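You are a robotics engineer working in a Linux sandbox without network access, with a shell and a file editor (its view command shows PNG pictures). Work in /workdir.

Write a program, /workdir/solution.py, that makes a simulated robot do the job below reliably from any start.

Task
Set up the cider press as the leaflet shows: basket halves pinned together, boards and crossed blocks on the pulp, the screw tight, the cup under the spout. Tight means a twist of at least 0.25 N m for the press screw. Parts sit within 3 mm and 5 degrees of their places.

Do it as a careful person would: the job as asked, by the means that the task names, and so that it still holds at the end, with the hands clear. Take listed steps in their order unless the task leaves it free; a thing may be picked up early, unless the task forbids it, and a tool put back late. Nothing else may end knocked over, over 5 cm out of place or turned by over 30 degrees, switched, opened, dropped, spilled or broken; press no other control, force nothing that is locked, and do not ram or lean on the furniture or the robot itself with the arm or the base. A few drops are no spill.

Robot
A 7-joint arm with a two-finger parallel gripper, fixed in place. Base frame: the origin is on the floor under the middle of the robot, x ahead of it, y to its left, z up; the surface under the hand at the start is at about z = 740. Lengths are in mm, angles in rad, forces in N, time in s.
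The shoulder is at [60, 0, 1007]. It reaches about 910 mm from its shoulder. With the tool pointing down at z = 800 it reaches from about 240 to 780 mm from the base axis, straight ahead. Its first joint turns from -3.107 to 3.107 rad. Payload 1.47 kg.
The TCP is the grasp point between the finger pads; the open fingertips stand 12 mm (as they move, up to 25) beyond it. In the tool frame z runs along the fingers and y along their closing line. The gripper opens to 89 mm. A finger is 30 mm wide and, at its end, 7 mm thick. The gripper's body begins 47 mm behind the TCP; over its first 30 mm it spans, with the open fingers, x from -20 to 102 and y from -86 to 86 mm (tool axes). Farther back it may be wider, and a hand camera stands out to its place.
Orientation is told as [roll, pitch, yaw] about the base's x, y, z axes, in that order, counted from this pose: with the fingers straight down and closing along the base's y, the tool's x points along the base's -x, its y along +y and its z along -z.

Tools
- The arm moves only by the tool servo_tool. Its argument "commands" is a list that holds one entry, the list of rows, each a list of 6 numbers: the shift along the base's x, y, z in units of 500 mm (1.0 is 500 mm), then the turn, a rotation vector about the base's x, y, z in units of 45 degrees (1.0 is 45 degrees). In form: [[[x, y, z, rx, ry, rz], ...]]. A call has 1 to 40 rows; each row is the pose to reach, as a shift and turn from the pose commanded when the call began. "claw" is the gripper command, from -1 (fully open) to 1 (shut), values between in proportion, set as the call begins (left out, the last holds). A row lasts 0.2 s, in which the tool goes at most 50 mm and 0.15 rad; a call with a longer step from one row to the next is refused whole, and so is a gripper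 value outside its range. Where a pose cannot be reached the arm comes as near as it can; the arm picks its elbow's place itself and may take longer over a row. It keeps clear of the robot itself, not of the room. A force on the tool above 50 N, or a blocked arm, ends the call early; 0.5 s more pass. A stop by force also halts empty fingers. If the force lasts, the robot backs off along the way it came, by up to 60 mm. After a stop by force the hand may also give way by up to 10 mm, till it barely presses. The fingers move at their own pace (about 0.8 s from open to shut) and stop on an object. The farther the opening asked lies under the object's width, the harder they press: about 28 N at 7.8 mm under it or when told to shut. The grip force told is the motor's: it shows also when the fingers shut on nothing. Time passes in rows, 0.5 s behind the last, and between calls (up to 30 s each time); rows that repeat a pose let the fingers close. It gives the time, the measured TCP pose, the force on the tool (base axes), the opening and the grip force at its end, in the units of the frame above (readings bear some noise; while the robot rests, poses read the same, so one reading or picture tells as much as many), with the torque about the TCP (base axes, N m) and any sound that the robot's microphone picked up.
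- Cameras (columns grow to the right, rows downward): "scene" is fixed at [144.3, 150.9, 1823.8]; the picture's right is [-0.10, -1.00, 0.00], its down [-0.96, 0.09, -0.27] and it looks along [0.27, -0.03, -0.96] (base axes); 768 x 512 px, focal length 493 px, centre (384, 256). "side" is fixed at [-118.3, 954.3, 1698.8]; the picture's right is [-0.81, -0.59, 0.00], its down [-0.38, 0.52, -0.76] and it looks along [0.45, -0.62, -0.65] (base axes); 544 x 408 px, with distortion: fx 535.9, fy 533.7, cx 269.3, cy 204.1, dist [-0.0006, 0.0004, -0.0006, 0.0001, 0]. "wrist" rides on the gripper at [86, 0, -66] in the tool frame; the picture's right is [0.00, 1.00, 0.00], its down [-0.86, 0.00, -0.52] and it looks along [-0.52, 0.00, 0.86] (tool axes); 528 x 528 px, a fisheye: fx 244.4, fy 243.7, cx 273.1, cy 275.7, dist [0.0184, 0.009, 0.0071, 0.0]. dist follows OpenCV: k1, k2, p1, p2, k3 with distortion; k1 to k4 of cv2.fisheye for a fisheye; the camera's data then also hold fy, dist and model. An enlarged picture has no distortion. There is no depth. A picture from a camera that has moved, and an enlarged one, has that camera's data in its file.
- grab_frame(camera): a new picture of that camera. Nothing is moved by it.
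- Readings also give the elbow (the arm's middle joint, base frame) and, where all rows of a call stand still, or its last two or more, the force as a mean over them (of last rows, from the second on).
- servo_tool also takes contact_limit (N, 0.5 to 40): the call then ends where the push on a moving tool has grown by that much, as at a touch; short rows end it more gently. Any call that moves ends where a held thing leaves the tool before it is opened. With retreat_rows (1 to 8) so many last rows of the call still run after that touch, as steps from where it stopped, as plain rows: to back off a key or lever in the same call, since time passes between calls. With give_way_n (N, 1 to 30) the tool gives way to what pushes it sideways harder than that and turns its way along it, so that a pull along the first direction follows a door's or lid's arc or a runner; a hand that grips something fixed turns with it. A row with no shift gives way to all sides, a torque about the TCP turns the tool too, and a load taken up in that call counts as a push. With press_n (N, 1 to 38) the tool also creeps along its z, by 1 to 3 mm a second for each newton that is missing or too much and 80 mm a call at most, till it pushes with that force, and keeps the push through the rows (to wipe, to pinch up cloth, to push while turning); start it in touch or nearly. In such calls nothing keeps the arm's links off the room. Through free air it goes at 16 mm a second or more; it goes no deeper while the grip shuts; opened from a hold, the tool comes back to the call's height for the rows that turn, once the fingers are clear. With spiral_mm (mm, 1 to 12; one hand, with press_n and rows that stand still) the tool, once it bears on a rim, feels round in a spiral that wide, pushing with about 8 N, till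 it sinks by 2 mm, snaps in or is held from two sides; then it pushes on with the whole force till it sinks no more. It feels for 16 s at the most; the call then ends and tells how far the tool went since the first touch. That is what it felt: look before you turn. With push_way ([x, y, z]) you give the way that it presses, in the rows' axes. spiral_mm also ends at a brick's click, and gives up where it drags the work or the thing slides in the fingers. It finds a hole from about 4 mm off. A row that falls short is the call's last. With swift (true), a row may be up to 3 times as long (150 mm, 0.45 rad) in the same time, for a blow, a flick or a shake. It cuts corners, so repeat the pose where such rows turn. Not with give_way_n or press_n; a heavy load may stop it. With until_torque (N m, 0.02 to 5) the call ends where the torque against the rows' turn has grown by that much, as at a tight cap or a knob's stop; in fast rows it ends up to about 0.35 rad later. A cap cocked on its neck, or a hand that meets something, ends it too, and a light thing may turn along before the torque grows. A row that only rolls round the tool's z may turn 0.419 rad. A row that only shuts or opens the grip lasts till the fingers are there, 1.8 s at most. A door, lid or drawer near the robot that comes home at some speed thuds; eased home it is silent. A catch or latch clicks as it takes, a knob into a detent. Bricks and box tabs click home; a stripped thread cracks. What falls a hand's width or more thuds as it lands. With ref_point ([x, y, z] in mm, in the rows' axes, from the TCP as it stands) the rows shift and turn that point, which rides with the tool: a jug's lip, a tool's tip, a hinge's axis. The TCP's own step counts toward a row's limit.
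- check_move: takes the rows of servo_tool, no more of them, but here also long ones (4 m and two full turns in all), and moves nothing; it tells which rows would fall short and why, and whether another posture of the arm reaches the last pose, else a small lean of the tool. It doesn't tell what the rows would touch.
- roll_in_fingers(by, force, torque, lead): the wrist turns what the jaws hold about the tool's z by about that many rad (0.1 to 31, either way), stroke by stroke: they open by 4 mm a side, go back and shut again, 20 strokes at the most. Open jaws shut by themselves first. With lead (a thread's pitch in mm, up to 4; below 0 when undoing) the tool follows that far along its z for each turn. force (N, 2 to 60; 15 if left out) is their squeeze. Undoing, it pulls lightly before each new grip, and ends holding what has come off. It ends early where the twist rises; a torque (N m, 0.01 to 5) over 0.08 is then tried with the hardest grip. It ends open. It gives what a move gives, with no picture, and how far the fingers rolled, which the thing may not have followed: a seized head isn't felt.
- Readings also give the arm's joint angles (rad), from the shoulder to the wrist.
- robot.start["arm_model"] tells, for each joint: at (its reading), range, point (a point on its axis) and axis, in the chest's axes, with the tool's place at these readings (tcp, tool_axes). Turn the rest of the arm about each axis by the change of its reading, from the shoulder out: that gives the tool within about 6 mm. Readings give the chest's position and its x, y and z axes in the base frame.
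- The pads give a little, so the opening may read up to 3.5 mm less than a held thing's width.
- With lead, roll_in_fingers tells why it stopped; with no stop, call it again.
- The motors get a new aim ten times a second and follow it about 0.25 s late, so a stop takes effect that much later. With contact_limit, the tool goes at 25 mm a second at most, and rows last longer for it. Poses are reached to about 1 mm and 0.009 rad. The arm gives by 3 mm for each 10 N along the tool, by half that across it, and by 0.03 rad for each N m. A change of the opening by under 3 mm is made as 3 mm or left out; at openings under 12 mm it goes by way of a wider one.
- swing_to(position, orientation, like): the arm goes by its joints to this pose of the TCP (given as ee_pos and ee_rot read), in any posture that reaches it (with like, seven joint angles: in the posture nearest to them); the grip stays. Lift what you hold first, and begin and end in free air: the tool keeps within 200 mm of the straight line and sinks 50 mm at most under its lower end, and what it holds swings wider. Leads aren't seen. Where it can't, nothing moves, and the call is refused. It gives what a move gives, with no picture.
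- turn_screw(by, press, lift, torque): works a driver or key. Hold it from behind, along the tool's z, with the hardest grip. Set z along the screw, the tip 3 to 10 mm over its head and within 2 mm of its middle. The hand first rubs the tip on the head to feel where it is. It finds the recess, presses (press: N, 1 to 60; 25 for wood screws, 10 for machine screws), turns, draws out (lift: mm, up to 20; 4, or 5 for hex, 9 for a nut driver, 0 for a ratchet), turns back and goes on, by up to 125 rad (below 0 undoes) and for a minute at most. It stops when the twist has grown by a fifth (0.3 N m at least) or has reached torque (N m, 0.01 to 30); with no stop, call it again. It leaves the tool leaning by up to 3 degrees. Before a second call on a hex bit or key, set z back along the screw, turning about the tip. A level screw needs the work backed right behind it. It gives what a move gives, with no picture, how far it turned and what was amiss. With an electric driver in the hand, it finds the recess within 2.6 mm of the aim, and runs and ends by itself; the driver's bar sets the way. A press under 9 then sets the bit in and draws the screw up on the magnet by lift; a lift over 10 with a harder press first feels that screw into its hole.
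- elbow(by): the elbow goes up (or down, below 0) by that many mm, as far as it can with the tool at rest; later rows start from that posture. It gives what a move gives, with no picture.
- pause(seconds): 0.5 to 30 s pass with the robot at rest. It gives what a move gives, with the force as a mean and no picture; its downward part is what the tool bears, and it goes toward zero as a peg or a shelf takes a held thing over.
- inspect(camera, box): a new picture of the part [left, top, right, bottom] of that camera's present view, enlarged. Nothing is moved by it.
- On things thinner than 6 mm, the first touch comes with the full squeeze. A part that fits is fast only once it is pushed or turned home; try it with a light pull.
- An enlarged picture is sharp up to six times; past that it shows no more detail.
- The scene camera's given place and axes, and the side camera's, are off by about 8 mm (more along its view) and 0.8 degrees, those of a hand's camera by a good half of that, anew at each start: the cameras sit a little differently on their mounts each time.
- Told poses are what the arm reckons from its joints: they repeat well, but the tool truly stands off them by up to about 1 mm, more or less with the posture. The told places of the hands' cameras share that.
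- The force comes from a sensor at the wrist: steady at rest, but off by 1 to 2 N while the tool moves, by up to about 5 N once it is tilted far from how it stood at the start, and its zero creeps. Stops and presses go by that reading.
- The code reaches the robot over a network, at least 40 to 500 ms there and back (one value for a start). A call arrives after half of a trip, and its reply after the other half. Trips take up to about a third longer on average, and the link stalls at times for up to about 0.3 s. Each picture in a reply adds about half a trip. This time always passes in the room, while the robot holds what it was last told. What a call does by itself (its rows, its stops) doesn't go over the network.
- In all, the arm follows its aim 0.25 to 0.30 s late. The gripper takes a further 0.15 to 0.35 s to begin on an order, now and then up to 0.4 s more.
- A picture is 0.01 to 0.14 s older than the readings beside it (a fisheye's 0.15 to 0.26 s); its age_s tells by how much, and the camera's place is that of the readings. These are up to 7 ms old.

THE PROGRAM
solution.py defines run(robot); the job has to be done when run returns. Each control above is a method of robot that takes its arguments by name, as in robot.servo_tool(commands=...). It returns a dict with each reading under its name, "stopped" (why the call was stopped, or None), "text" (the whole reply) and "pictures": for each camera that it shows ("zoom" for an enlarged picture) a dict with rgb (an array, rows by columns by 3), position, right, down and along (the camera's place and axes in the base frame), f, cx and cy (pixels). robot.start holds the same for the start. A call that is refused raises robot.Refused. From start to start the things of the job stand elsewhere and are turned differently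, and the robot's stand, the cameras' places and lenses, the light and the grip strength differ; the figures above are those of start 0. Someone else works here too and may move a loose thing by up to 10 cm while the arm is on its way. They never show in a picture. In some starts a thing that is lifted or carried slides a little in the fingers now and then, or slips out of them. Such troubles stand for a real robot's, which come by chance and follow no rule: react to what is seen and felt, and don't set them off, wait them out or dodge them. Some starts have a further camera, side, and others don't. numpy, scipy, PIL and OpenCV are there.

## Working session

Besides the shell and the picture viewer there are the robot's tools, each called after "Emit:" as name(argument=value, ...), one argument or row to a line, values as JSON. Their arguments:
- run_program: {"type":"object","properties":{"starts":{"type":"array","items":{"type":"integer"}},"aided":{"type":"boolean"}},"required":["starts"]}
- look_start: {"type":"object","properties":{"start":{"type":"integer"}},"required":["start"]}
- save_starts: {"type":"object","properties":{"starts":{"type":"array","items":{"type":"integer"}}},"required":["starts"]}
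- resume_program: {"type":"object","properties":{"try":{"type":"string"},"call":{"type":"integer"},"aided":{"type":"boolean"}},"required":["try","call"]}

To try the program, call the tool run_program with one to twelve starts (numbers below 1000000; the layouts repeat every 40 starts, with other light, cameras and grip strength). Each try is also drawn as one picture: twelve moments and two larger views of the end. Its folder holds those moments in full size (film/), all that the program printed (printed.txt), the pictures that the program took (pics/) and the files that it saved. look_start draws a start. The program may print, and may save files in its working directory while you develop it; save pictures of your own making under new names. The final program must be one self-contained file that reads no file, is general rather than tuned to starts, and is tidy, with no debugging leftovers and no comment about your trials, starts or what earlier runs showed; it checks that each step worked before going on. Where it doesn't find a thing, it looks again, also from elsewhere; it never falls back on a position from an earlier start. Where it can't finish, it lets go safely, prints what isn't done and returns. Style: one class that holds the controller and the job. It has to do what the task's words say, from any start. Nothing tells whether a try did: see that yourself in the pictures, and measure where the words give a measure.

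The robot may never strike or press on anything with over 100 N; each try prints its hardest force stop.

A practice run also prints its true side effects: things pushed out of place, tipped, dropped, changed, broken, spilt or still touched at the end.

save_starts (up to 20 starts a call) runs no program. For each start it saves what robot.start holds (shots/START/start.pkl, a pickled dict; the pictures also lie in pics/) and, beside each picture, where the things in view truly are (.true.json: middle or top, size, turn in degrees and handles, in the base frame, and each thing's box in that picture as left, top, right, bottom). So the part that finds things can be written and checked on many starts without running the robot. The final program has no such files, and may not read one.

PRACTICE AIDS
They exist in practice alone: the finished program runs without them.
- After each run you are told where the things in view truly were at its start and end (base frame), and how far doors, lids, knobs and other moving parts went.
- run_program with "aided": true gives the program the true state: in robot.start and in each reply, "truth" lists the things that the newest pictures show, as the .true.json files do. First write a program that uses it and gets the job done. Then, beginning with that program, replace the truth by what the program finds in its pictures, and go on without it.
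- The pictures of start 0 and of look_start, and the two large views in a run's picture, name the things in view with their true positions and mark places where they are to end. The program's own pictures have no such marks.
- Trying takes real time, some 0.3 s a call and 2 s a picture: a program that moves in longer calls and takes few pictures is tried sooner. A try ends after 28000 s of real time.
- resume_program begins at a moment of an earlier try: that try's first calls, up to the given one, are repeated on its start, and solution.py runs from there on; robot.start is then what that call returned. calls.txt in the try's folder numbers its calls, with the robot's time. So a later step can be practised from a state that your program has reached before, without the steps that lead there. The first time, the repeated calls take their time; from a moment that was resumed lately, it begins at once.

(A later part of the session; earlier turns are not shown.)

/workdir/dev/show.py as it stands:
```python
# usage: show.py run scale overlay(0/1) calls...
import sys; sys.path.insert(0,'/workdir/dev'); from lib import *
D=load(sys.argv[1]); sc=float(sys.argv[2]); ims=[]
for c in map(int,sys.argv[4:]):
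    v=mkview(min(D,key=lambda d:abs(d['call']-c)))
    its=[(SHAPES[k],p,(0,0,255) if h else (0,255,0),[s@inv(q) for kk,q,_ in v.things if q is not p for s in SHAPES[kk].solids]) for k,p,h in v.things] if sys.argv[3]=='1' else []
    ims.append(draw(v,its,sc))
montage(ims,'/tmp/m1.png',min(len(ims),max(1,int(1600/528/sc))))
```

```bash
cd /workdir; export OMP_NUM_THREADS=1; awk '$1>=342 && $1<=407' runs/025_start52/dbg.txt | cut -c1-150; python3 dev/show.py 25_52 1 1 344 345 346 2>&1 | tail -3
```

```text
342    press 0.85 327 [0.1 0.1 -0.0 | 0.0 0.0 0.0]
342    review basket half 0.89 363 [-0.7 0.3 -0.0 | -0.0 -0.0 -0.7] E(0.3 -0.4 0.0) z84.0
342    review pin 0.64 130 [-0.1 -0.3 -0.0 | -0.0 0.0 -0.7] E(0.7 -0.8 0.0) z182.0
342    review pin 0.7 131 [-0.0 0.2 -0.0 | 0.0 -0.0 -0.1] E(0.4 -0.4 0.0) z182.0
342 CHECKPOINT
342 grip board [30.0 5.8 41.7 | -11.8 11.8 89.4] 24 2.36 to [0.4 0.0 159.0 | 0.0 0.0 0.0] 
346    doubt block 0.04 0.0 111 [6.2 -8.0 -0.0 | 0.0 -0.0 3.6] E(154.4 242.6 -0.0) z-0.0
346 SETBACK something has been moved near the board
364    joints [-0.42  0.12  0.74 -0.04 -0.5   0.1   0.23]
369    identify block 4 [254. 885.   6.] 0.42 133 [249.7 881.5 776.7 | 29.9 62.2 128.3] E(155.4 245.2 32.6) z36.7
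372    doubt cup 0.97 0.99 122 [-0.2 -0.1 -0.1 | 0.0 0.0 0.0] E(0.7 -0.4 0.0) z0.0
372    novel [7.3  6.1  5.28 4.06 3.76 2.94] [-224.  707.] [406. 550.] [531. 410.] [ 796. 1082.]
375    joints [-0.4   0.11  0.74 -0.03 -0.45  0.18  0.17]
378    swing refused
379    joints [-0.44  0.15  0.84 -0.03 -0.6   0.09  0.26]
384    joints [-0.38  0.1   0.7  -0.03 -0.49  0.09  0.22]
387    swing refused
389    identify block 4 [-227.  708.    6.] 0.31 428 [-220.7 730.9 755.2 | 35.1 87.3 -34.9] E(-313.6 81.9 4.8) z15.2
392    joints [ 0.35  0.04 -0.64  0.04  0.29 -0.08 -0.14]
404    identify block 4 [406. 550.   6.] 0.64 62 [426.6 589.8 793.0 | 92.3 3.8 23.9] E(175.6 212.3 42.8) z53.0
404 missing []
406    press 0.8 328 [-0.0 -1.2 0.0 | -0.0 -0.0 0.2]
407    press 0.84 326 [0.0 0.1 -0.0 | -0.0 0.0 0.0]
407    review pin 0.65 130 [0.0 0.1 -0.0 | -0.0 -0.0 0.1] E(0.6 -0.8 0.0) z182.0
407    review pin 0.7 130 [-0.1 -0.1 -0.0 | -0.0 -0.0 0.2] E(0.3 -0.4 0.0) z182.0
407 CHECKPOINT
407 grip board [30.0 13.2 42.8 | -23.5 23.5 87.8] 24 2.71 to [0.4 0.0 159.0 | 0.0 0.0 0.0] 
```

View /tmp/m1.png

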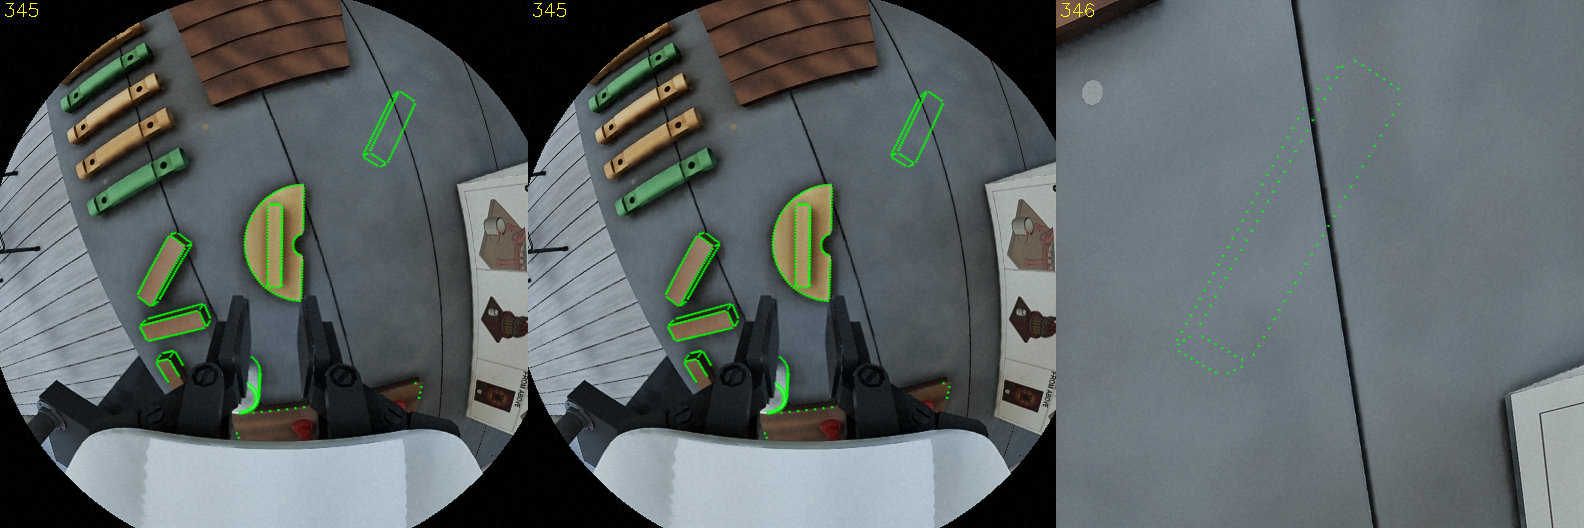

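```bash
cd /workdir; awk '$1>=121 && $1<=215' runs/025_start63/dbg.txt | grep "short\|bias\|grip\|review" | cut -c1-120; awk '$1>=136 && $1<=145' runs/025_start63/dbg.txt | grep held | cut -c1-150;  echo; awk '$1>=130 && $1<=180' runs/025_start67/dbg.txt | grep "short\|bias\|grip\|review" | cut -c1-120; awk '$1>=140 && $1<=152' runs/025_start67/dbg.txt | grep held | cut -c1-150; echo; awk '$1>=443 && $1<=470' runs/025_start63/dbg.txt | grep "short\|bias\|grip\|held" | cut -c1-150 | head -8; echo; awk '$1>=14 && $1<=58' runs/025_start52/dbg.txt | grep "cand\|missing" | cut -c1-150
```

```text
121    review basket half 0.85 437 [-0.6 0.3 0.0 | -0.0 0.0 -0.4] E(0.9 0.3 0.0) z84.0
121 grip basket half [66.8 4.9 113.1 | -23.5 23.5 87.8] 24 1.28 to [-0.2 0.0 84.0 | 0.0 0.0 0.0] 
131    bias 14.0 [-0.4 -0.0 0.7 | -0.0 0.2 0.1] E(0.2 0.3 0.0) z0.0 
139    short 7.2 [ 0.  -0.2 -2. ] E(0.0 -1.8 0.2) z91.2
143    short 7.1 [-0.1 -0.2 -1.4] E(0.2 -2.5 0.3) z91.1
147    short 7.1 [ 0.  -0.5  0.2] E(0.3 -1.5 -0.1) z91.1
151    short 7.9 [-0.1 -0.3 -0.7] E(0.1 -1.5 0.1) z91.9
155    short 7.3 [ 0.  -0.6 -1.4] E(0.1 -1.1 0.3) z91.3
159    short 3.9 [ 0.2 -0.2 -1.8] E(0.7 -0.9 -0.0) z87.9
163    short 4.2 [ 0.7  0.2 -1.3] E(0.5 -1.2 -0.9) z88.2
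167    short 7.8 [ 0.2 -0.2 -0.4] E(0.1 -0.9 -0.4) z91.8
171    short 4.0 [-0.1 -0.1 -1.9] E(0.5 -1.2 -0.1) z88.0
175    short 4.2 [ 1.  -0.4 -1.5] E(0.2 -1.0 -0.3) z88.2
182    short 0.1 [-0.3 -0.9  1.8] E(-0.7 -0.3 -0.8) z0.2
188    review basket half 0.84 437 [0.3 -0.3 0.0 | -0.0 0.0 0.4] E(1.1 0.5 0.0) z84.0
188 grip basket half [62.2 25.0 113.1 | -28.1 20.5 104.9] 24 1.47 to [-0.2 0.0 84.0 | 0.0 0.0 0.0] 
204    bias 14.0 [0.0 0.3 0.1 | 0.4 0.1 0.3] E(0.4 -0.7 0.0) z0.0 
212    short -0.2 [-0.2 -0.2  0.5] E(0.6 -1.2 0.0) z83.8
137    held 0.8 0.92 210 [-0.1 -0.0 0.1 | -0.1 0.0 -0.0] 14.0 T(1.1 0.4 0.3) M(0.1 -0.4 0.1) tilt 1/0
139    held 0.8 0.91 212 [-0.1 -0.1 0.2 | -0.4 0.1 -0.3] 14.0 T(1.3 1.1 0.9) M(0.3 -0.1 0.0) tilt 1/0
141    held 0.82 0.93 209 [0.4 -0.1 -0.4 | 0.1 -0.1 0.2] 14.0 T(1.8 0.8 0.4) M(0.4 -0.8 -0.3) tilt 2/0
143    held 0.79 0.91 207 [0.6 0.0 -0.6 | 0.3 -0.2 0.3] 14.0 T(2.0 1.2 0.6) M(0.5 -0.9 -0.6) tilt 1/0
145    held 0.8 0.93 211 [0.0 -0.0 0.0 | -0.1 0.1 -0.0] 14.0 T(1.2 1.1 0.3) M(0.5 -0.8 -0.6) tilt 2/0

130 grip basket half [66.8 4.9 113.1 | -23.5 23.5 87.8] 24 1.82 to [-0.2 0.0 84.0 | 0.0 0.0 0.0] 
140    bias 13.9 [-0.2 0.1 1.1 | 0.3 0.2 0.6] E(-1.0 0.3 0.0) z0.0 
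148    short 7.5 [ 0.1  0.1 -0.2] E(-1.8 -0.9 -0.2) z91.5
152    short 6.9 [0.1 0.  0.7] E(-1.9 -1.4 -0.3) z90.9
156    short 6.9 [0.1 0.  0.9] E(-2.4 -1.9 0.2) z90.9
160    short 7.6 [-0.2 -0.2  0.8] E(-2.3 -1.5 0.6) z91.6
164    short 7.8 [ 0.3 -0.1 -0.5] E(-1.6 -1.4 -0.1) z91.8
168    short 8.0 [-0.1 -0.1  0.5] E(-2.0 -1.7 0.8) z92.0
172    short 1.6 [-0.2 -0.2  1.3] E(-1.8 -1.4 0.6) z85.6
180    review basket half 0.73 284 [-4.2 0.1 0.0 | -0.0 0.0 0.3] E(0.4 -0.7 0.0) z84.0
180 grip basket half [51.6 -42.7 113.1 | 32.7 16.9 -121.9] 24 1.92 to [0.2 0.0 84.0 | 0.0 0.0 180.0] 
143    held 0.77 0.89 211 [-0.1 -0.1 0.1 | -0.1 0.2 -0.1] 13.9 T(0.2 0.6 0.1) M(0.1 0.1 0.1) tilt 1/0
146    held 0.75 0.83 211 [0.9 0.2 -0.8 | 0.8 -0.3 0.6] 13.9 T(0.5 0.4 0.2) M(0.4 -0.8 -0.5) tilt 1/1
148    held 0.73 0.87 214 [-0.4 -0.2 0.5 | -0.6 0.2 -0.4] 13.9 T(0.3 0.8 -0.5) M(0.4 -0.2 -0.3) tilt 2/1
150    held 0.75 0.89 213 [-0.0 0.0 -0.0 | -0.2 -0.1 -0.1] 13.9 T(0.5 0.5 -0.2) M(0.3 -0.0 -0.4) tilt 1/0
152    held 0.72 0.88 214 [0.3 0.0 -0.3 | 0.3 -0.1 0.3] 13.9 T(0.6 1.2 -0.5) M(0.5 -0.6 -0.5) tilt 2/0

443 grip block [-6.7 0.0 23.5 | -46.6 0.0 173.9] 89 6.25 to [-26.0 0.0 205.0 | 0.0 0.0 0.0] 
454    bias 84.0 [-0.1 -0.0 -1.0 | 0.1 11.3 -0.0] E(0.5 -0.3 -0.0) z-0.0 
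457    held 0.95 1.0 94 [-0.1 -0.0 -0.9 | 0.1 11.3 -0.1] 84.0 T(-0.8 0.3 0.3) M(2.8 -0.0 -1.0) tilt 0/11
460    held 0.98 1.0 95 [0.8 -0.1 -0.8 | 0.1 0.1 -0.0] 84.0 T(-1.1 0.3 -0.6) M(3.6 -0.1 -1.8) tilt 11/0
462    held 0.91 1.0 101 [0.4 -0.1 -0.4 | 0.1 -0.1 0.1] 84.0 T(-0.6 0.2 0.1) M(4.0 -0.2 -2.2) tilt 12/0
462    short 5.3 [-0.3 -0.6  1.1] E(1.6 2.3 3.3) z210.3
464    held 0.96 1.0 93 [0.6 -0.1 -0.4 | 0.1 -0.5 0.0] 84.0 T(-1.3 0.4 -0.1) M(4.1 -0.2 -2.2) tilt 11/0
466    held 0.93 1.0 101 [0.4 -0.1 -0.3 | 0.1 -0.3 0.0] 84.0 T(-0.6 0.2 0.1) M(4.0 -0.2 -2.1) tilt 12/0

 41    cand board [0.61 0.67 0.54 0.94 1.  ] 331 E(2.4 0.4 0.0) z0.0
 43    cand cup [0.83 1.   0.69 1.   1.  ] 119 E(0.7 -0.4 0.0) z0.0
 43    cand block [0.71 1.   0.81 0.74 1.  ] 90 E(154.4 242.6 -0.0) z-0.0
 51 missing []
```

```bash
cd /workdir; wc -l src/*.py; ls dev; ls runs 2>/dev/null | tail -20
```

```text
    75 src/1_geo.py
   246 src/2_shapes.py
   287 src/3_vision.py
   222 src/4_parts.py
  1070 src/5_job.py
  1900 total
base0.py
build.sh
cam.py
drop.py
dropset.py
ed.py
embed.py
final.py
fix0.npy
hook.py
inject.py
lib.py
log.sh
meas.py
montage.py
pfit.py
plansim.py
show.py
stats.py
truth.py
tv.py
world.py
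worlds.pkl
022_start16
022_start2
022_start22
022_start31
022_start5
022_start9
023_start11
023_start7
024_start12
024_start14
024_start25
024_start27
024_start32
024_start39
025_start47
025_start52
025_start63
025_start65
025_start67
025_start72
```

```bash
cd /workdir; cat src/4_parts.py
```

```text
# ---------------------------------------------------------------- the parts, their grips and their places

def pinches(point, heading, width, floor=None, leans=(0, 15, 30, 45), cost=0.0, plays=(10, 6)):
    """Grips about a point, closing across the heading and leaning about their closing line.

    The fingertips go down to the floor height, or 12 mm past the point where none is given.
    """
    grips = []
    for flip, lean, play in product((0, pi), radians(sorted({*leans, *(-a for a in leans)})), plays):
        depth = 12 if floor is None else (point[2] - floor - 15 * abs(np.sin(lean))) / np.cos(lean)
        tool = shift(*point) @ turn((heading + flip) * Z) @ turn(lean * Y) @ TOOL_DOWN
        grips.append(Record(tool=tool @ shift(z=depth - fingertip(width)), width=width, opening=width + play,
                            cost=cost + abs(lean) + abs(10 - play) / 5))
    return grips


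def grips_around(pose, point, closing, width, cost=0.0):
    """Grips from above and from the sides on one handhold of a thing that lies anyhow."""
    closing = pose[:3, :3] @ closing
    if abs(closing[2]) > 0.9:
        return []
    down, depths = unit(closing[2] * closing - Z), (4.5, 8) if width == 11 else (-2, 3, 9, 15)
    frame = inv(pose) @ pose_of(np.c_[np.cross(closing, down), closing, down], apply(pose, point))
    return [Record(tool=frame @ turn(flip * Z) @ turn(lean * Y) @ shift(aside, 0, depth - fingertip(width)),
                   width=width, opening=min(width + 11, 88.5),
                   cost=cost + abs(lean) / 2 + (15 - depth + abs(aside)) / 8)
            for flip, lean, aside, depth in product((0, pi), radians(range(-63, 64, 9)), (-9, 0, 9), depths)]


def grips_of(thing, anyhow=False):
    """Ways to take a thing, as tool poses in its own frame: the exact ones, or any that hold it."""
    kind, headings = thing.kind, np.arange(6) * pi / 6
    if anyhow or toppled(thing):
        options = [grips_around(thing.pose, *hold) for hold in HANDHOLDS[kind]]
    elif kind == "basket half":
        options = [pinches(apply(turn(a * Z), [66.8, 0, z]), a + pi / 2, 13, floor, [lean], cost + 0.6 * abs(a), (11, 16))
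                   for a in np.arange(-4, 5) * STAVE_PITCH for lean, z, floor, cost in WALL_GRIPS]
    elif kind == "pin":
        options = [pinches([0, 0, 21], pi / 2, 12, 15.5, (0, 10, 20, 30, 40))]
    elif kind == "board":
        options = [pinches([30, y, 20], pi / 2, 14, 13.7, cost=abs(y) / 30) for y in (0, -15, 15)]
        options.append(pinches([30, 0, 21], 0, 80, 14.5, cost=2.0, plays=[9]))
    elif kind == "block":
        options = [pinches([0, y, 11], pi / 2, 22, 2.5, cost=abs(y) / 20) for y in (0, -12, 12, -24, 24, -36, 36)]
        options.append(pinches([0, 0, 12], 0, 84, 4, cost=2.5, plays=[5]))
    elif kind == "disc":
        options = [pinches([0, 0, 14], a, 32, 7.5, (0, 15, 30), plays=[10]) for a in headings]
    elif kind == "cup":
        options = [pinches([0, 0, 40], a, 56, leans=(0, 15, 30), plays=[10]) for a in headings]
        options += [pinches(apply(turn(a * Z), [24, 0, z]), a + pi / 2, 8, floor, [lean], 1.0, [play])
                    for a in np.arange(12) * pi / 6 for lean, z, floor, play in CUP_GRIPS]
    elif upright(thing.pose):
        options = [[grip for grip in pinches([0, 0, 115], a, 54, plays=[14]) if grip.tool[2, 0] < 0.01]
                   for a in headings]
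    else:
        level = np.arctan2(*thing.pose[2, 1::-1])
        knob = pinches([0, 0, 114.5], level, 54, leans=range(0, 91, 10), plays=(14, 9))
        options = [[grip for grip in knob if grip.tool[2, 0] < 0.01],
                   pinches([0, 0, 72], level, 11, leans=range(70, 121, 10), plays=[14])]
        options += [grips_around(thing.pose, z * Z, unit(np.cross(thing.pose[2, :3], Z)), 11, 3.0) for z in (45, 70)]
    return [grip for option in options for grip in option]


def upright(pose):
    return pose[2, 2] > 0.95


def toppled(thing):
    return thing.pose[2, 2] < -0.5 if thing.kind == "screw" else not upright(thing.pose)


def flat_view(tools):
    """The cost of a low camera, from which a thing's place is seen less exactly."""
    return 1.5 * ramp(tools[..., 2, :3] @ CAMERA_MOUNT[:3, 3], 62, 10)


def prong_side(grip):
    """Toward which end of a pin the camera sits in that grip."""
    return np.copysign(1, (grip.tool @ CAMERA_MOUNT)[1, 3])


def place(x, y, z, yaw=0.0):
    return Record(pose=shift(x, y, z) @ turn(yaw * Z), thing=None, tries=0)


def spins(count):
    return [turn(2 * pi * k / count * Z) for k in range(count)]


def among(thing, things):
    return any(thing is other for other in things)


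def extent(thing):
    return apply(thing.pose, points_of(SHAPES[thing.kind]))


def clearance(thing, other):
    return depth_outside(extent(thing), obstacle(SHAPES[other.kind], other.pose).solids).min()


def displacement(thing, pose):
    """How far the thing's points lie from where they would be at that pose, at the most."""
    points = points_of(SHAPES[thing.kind])
    if thing.kind == "screw":
        points = points * Z
    return norm(apply(pose, points) - apply(thing.pose, points), axis=1).max()


PARTS = {"rack": 1, "basket half": 2, "board": 2, "disc": 1, "cup": 1, "block": 4, "pin": 2, "screw": 1}
ROUND = ("disc", "cup")
MIDDLES = {kind: points_of(SHAPES[kind]).mean(axis=0) for kind in PARTS}
# For each kind: into how many turns it looks the same, and the offsets from its place by which it comes in.
SYMMETRY = {"basket half": 1, "pin": 2, "board": 1, "block": 2, "disc": 12, "screw": 12, "cup": 12, "rack": 2}
WAY_IN = {"basket half": [(0, 0, 128), (0, 0, 22)], "pin": [(0, 0, 52)],
          "board": [(-2, 0, 47), (-2, 0, 39), (-2, 0, 22), (0.4, 0, 14)], "block": [(0, 0, 45), (0, 0, 12)],
          "disc": [(0, 0, 40), (0, 0, 12)], "screw": [(0, 0, 103), (0, 0, 87)],
          "cup": [(24, 0, 70), (24, 0, 4), (0, 0, 4)]}
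CUP_FROM_THE_SIDE = [[(0, y, 70), (0, y, 4), (0, 0, 4)] for y in (-55, 55)]
SEARCH = np.array([(0, 0, 0), (0, 0, 0), (1.8, 0, 0), (-1.5, 0, 0), (0.4, 1.4, 0), (0.4, -1.4, 0),
                   (3.4, 0, 0), (-3, 0, 0), (1, 3, 0), (1, -3, 0)])
# Lean, height, fingertip height and cost of grips whose pads span two staves of the basket, and touch no third.
# In the last two a half hangs askew.
WALL_GRIPS = [(0, 100, 84, 0), (15, 101, 84, 0), (30, 104.5, 84, 0), (40, 108.6, 88, 2), (50, 111.5, 90, 4)]
CUP_GRIPS = [(0, 44, 32, 11), (18, 44, 32, 11), (29, 50, 34, 8)]
# Where a toppled thing can be pinched (point, closing line, width), and the tilt from which it falls upright.
RADIALS = [turn(k * pi / 6 * Z)[:3, 0] for k in range(12)]
STAVES = [turn((k - 4.5) * STAVE_PITCH * Z)[:3, 0] for k in range(10)]
HANDHOLDS = {"basket half": [(67 * r + z * Z, r, 13) for r in STAVES for z in (8, 102)]
             + [(67 * r + 55 * Z, r, 10) for r in STAVES[::9]],
             "pin": [((x, 0, 21), Y, 26) for x in (-0.6, 2)] + [((0, y, 21), X, 12) for y in (-5, 5)],
             "board": [((30, y, 20), X, 14) for y in (-25, 0, 25)] + [((30, y, 6), X, 57) for y in (-14, 14)]
             + [((30, 0, 20), Y, 80)] + [((48 * r + 6 * Z), Z, 12) for r in STAVES[::3]],
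             "block": [((0, 0, 10), Y, 84)] + [((0, y, 10), *side) for y in (-32, 0, 32) for side in ((X, 22), (Z, 20))],
             "disc": [hold for r in RADIALS[:6] for hold in ((3 * Z, r, 83), (13 * Z, r, 32))]
             + [(33 * r + 3 * Z, Z, 6) for r in RADIALS],
             "cup": [(z * Z, r, 55) for r in RADIALS[:6] for z in (12, 26, 40)],
             "screw": [(z * Z, r, 11) for r in RADIALS[:6] for z in (20, 50, 72)]}
TIPPING = {"basket half": 20, "board": 75, "block": 20, "disc": 75, "cup": 40}
LOOKALIKES = {"basket half": [turn(k * STAVE_PITCH * Z) @ flip for k in (-1, 0, 1)
                              for flip in (np.eye(4), shift(z=109.6) @ turn(pi * X))],
              "block": [shift(-10, 0, 10) @ turn(pi / 2 * Y)], "cup": [shift(z=53.5) @ turn(pi * X)],
              "screw": spins(18)[1:3]}
HAND_OUTLINE = hull(np.minimum(hand_shape(10).points, [999, 999, 12])).corners
HAND_BODY = np.array([[*corner, 1] for corner in HAND_OUTLINE if corner[2] < -30])
UPRIGHT_REACH = 645
TOLERANCE = 1.8
TIGHT_TIP = 148.5
PIN_LEAN = radians(14)
LYING_SCREW = shift(z=6.1) @ turn(radians(78.7) * Y)


def leaflet_steps():
    """The places of the parts in the stand's frame, in the leaflet's order."""
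    return [("basket half", [place(-0.2, 0, 84), place(0.2, 0, 84, pi)]),
            ("pin", [place(0, y, 182, pi / 2) for y in (-83, 83)]),
            ("board", [place(0.4, 0, 159), place(-0.4, 0, 159, pi)]),
            ("block", [place(0, y, 185, pi / 2) for y in (-26, 26)]),
            ("block", [place(x, 0, 205) for x in (-26, 26)]),
            ("disc", [place(0, 0, 225)]),
            ("screw", [place(0, 0, 162)]),
            ("cup", [place(135, 0, 16)])]


def obstacle(form, pose):
    """A shape's solids where it stands, with a ball around them."""
    middle = (form.corners.min(axis=0) + form.corners.max(axis=0)) / 2
    return Record(solids=[planes @ inv(pose) for planes in form.solids], middle=apply(pose, middle),
                  radius=1.1 * norm(form.corners - middle, axis=1).max())


def resting(kind, up):
    """The pose in which a thing lies over the origin on the plane z = 0, with that direction of its own up."""
    pose = turn(-np.arccos(np.clip(up[2], -1, 1)) * Y) @ turn(-np.arctan2(up[1], up[0]) * Z)
    return shift(*-apply(pose, MIDDLES[kind])[:2], -apply(pose, SHAPES[kind].corners)[:, 2].min()) @ pose


def directions(kind):
    """Directions in a thing's frame, spread over all the ways in which it can be tipped."""
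    ups = []
    for tilt in np.linspace(0, pi, 11):
        count = 1 if SYMMETRY[kind] > 2 else max(1, 2 * round(10 * np.sin(tilt) / SYMMETRY[kind]))
        ups += [(turn(2 * pi * k / count / SYMMETRY[kind] * Z) @ turn(tilt * Y))[:3, 2] for k in range(count)]
    return ups


def ways_to_rest(thing):
    """Poses over the origin in which a thing may be let go: as it is to lie, or nearer to that than it is."""
    if thing.kind == "screw":
        return [LYING_SCREW @ turn((pi - np.arctan2(*thing.pose[2, 1::-1])) * Z) @ spin
                for spin in spins(12 if toppled(thing) else 1)]
    if thing.kind == "pin":
        return [resting("pin", up) for up in (X, -X, unit(X + Y), unit(X - Y), unit(Y - X), -unit(X + Y))]
    ups = [up for up in directions(thing.kind) if up[2] > np.cos(radians(TIPPING[thing.kind] * toppled(thing) + 1))]
    arched = thing.kind == "basket half" and thing.pose[2, 0] > -0.5 and toppled(thing)
    if arched or thing.kind in ("basket half", "cup") and thing.pose[2, 2] < -0.5:
        ups.append(-X)
    return [turn(-np.arctan2(up[1], up[0]) * Z).T @ resting(thing.kind, up) @ spin
            for up in ups for spin in spins(SYMMETRY[thing.kind])]


def settled(kind, pose):
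    """The pose, set level and onto the bench where it is nearly so. A block is the same upside down."""
    middle = shift(*MIDDLES[kind])
    if kind == "block" and pose[2, 2] < 0:
        pose = pose @ middle @ turn(pi * Y) @ inv(middle)
    if pose[2, 2] > np.cos(radians(3.5)):
        pose = shift(*apply(pose, MIDDLES[kind])) @ turn(np.arctan2(pose[1, 0], pose[0, 0]) * Z) @ inv(middle)
    lowest = apply(pose, SHAPES[kind].corners)[:, 2].min()
    return shift(z=(BENCH_Z - lowest) * (lowest < BENCH_Z + 2.5)) @ pose


def paced(poses, step):
    """Poses along a chain, at most a step apart, closer together toward both ends."""
    lengths = [max(way / step, angle / min(0.14, step / 150)) for way, angle in map(apart, poses, poses[1:])]
    marks = np.cumsum([0, *lengths]) + 1e-9 * np.arange(len(poses))
    shares = np.linspace(0, 1, int(1.5 * marks[-1]) + 2)[1:]
    at = np.interp(marks[-1] * (shares - np.sin(2 * pi * shares) / (4 * pi)), marks, np.arange(len(poses)))
    first = np.minimum(at.astype(int), len(poses) - 2)
    return [between(poses[k], poses[k + 1], share) for k, share in zip(first, at - first)]
```

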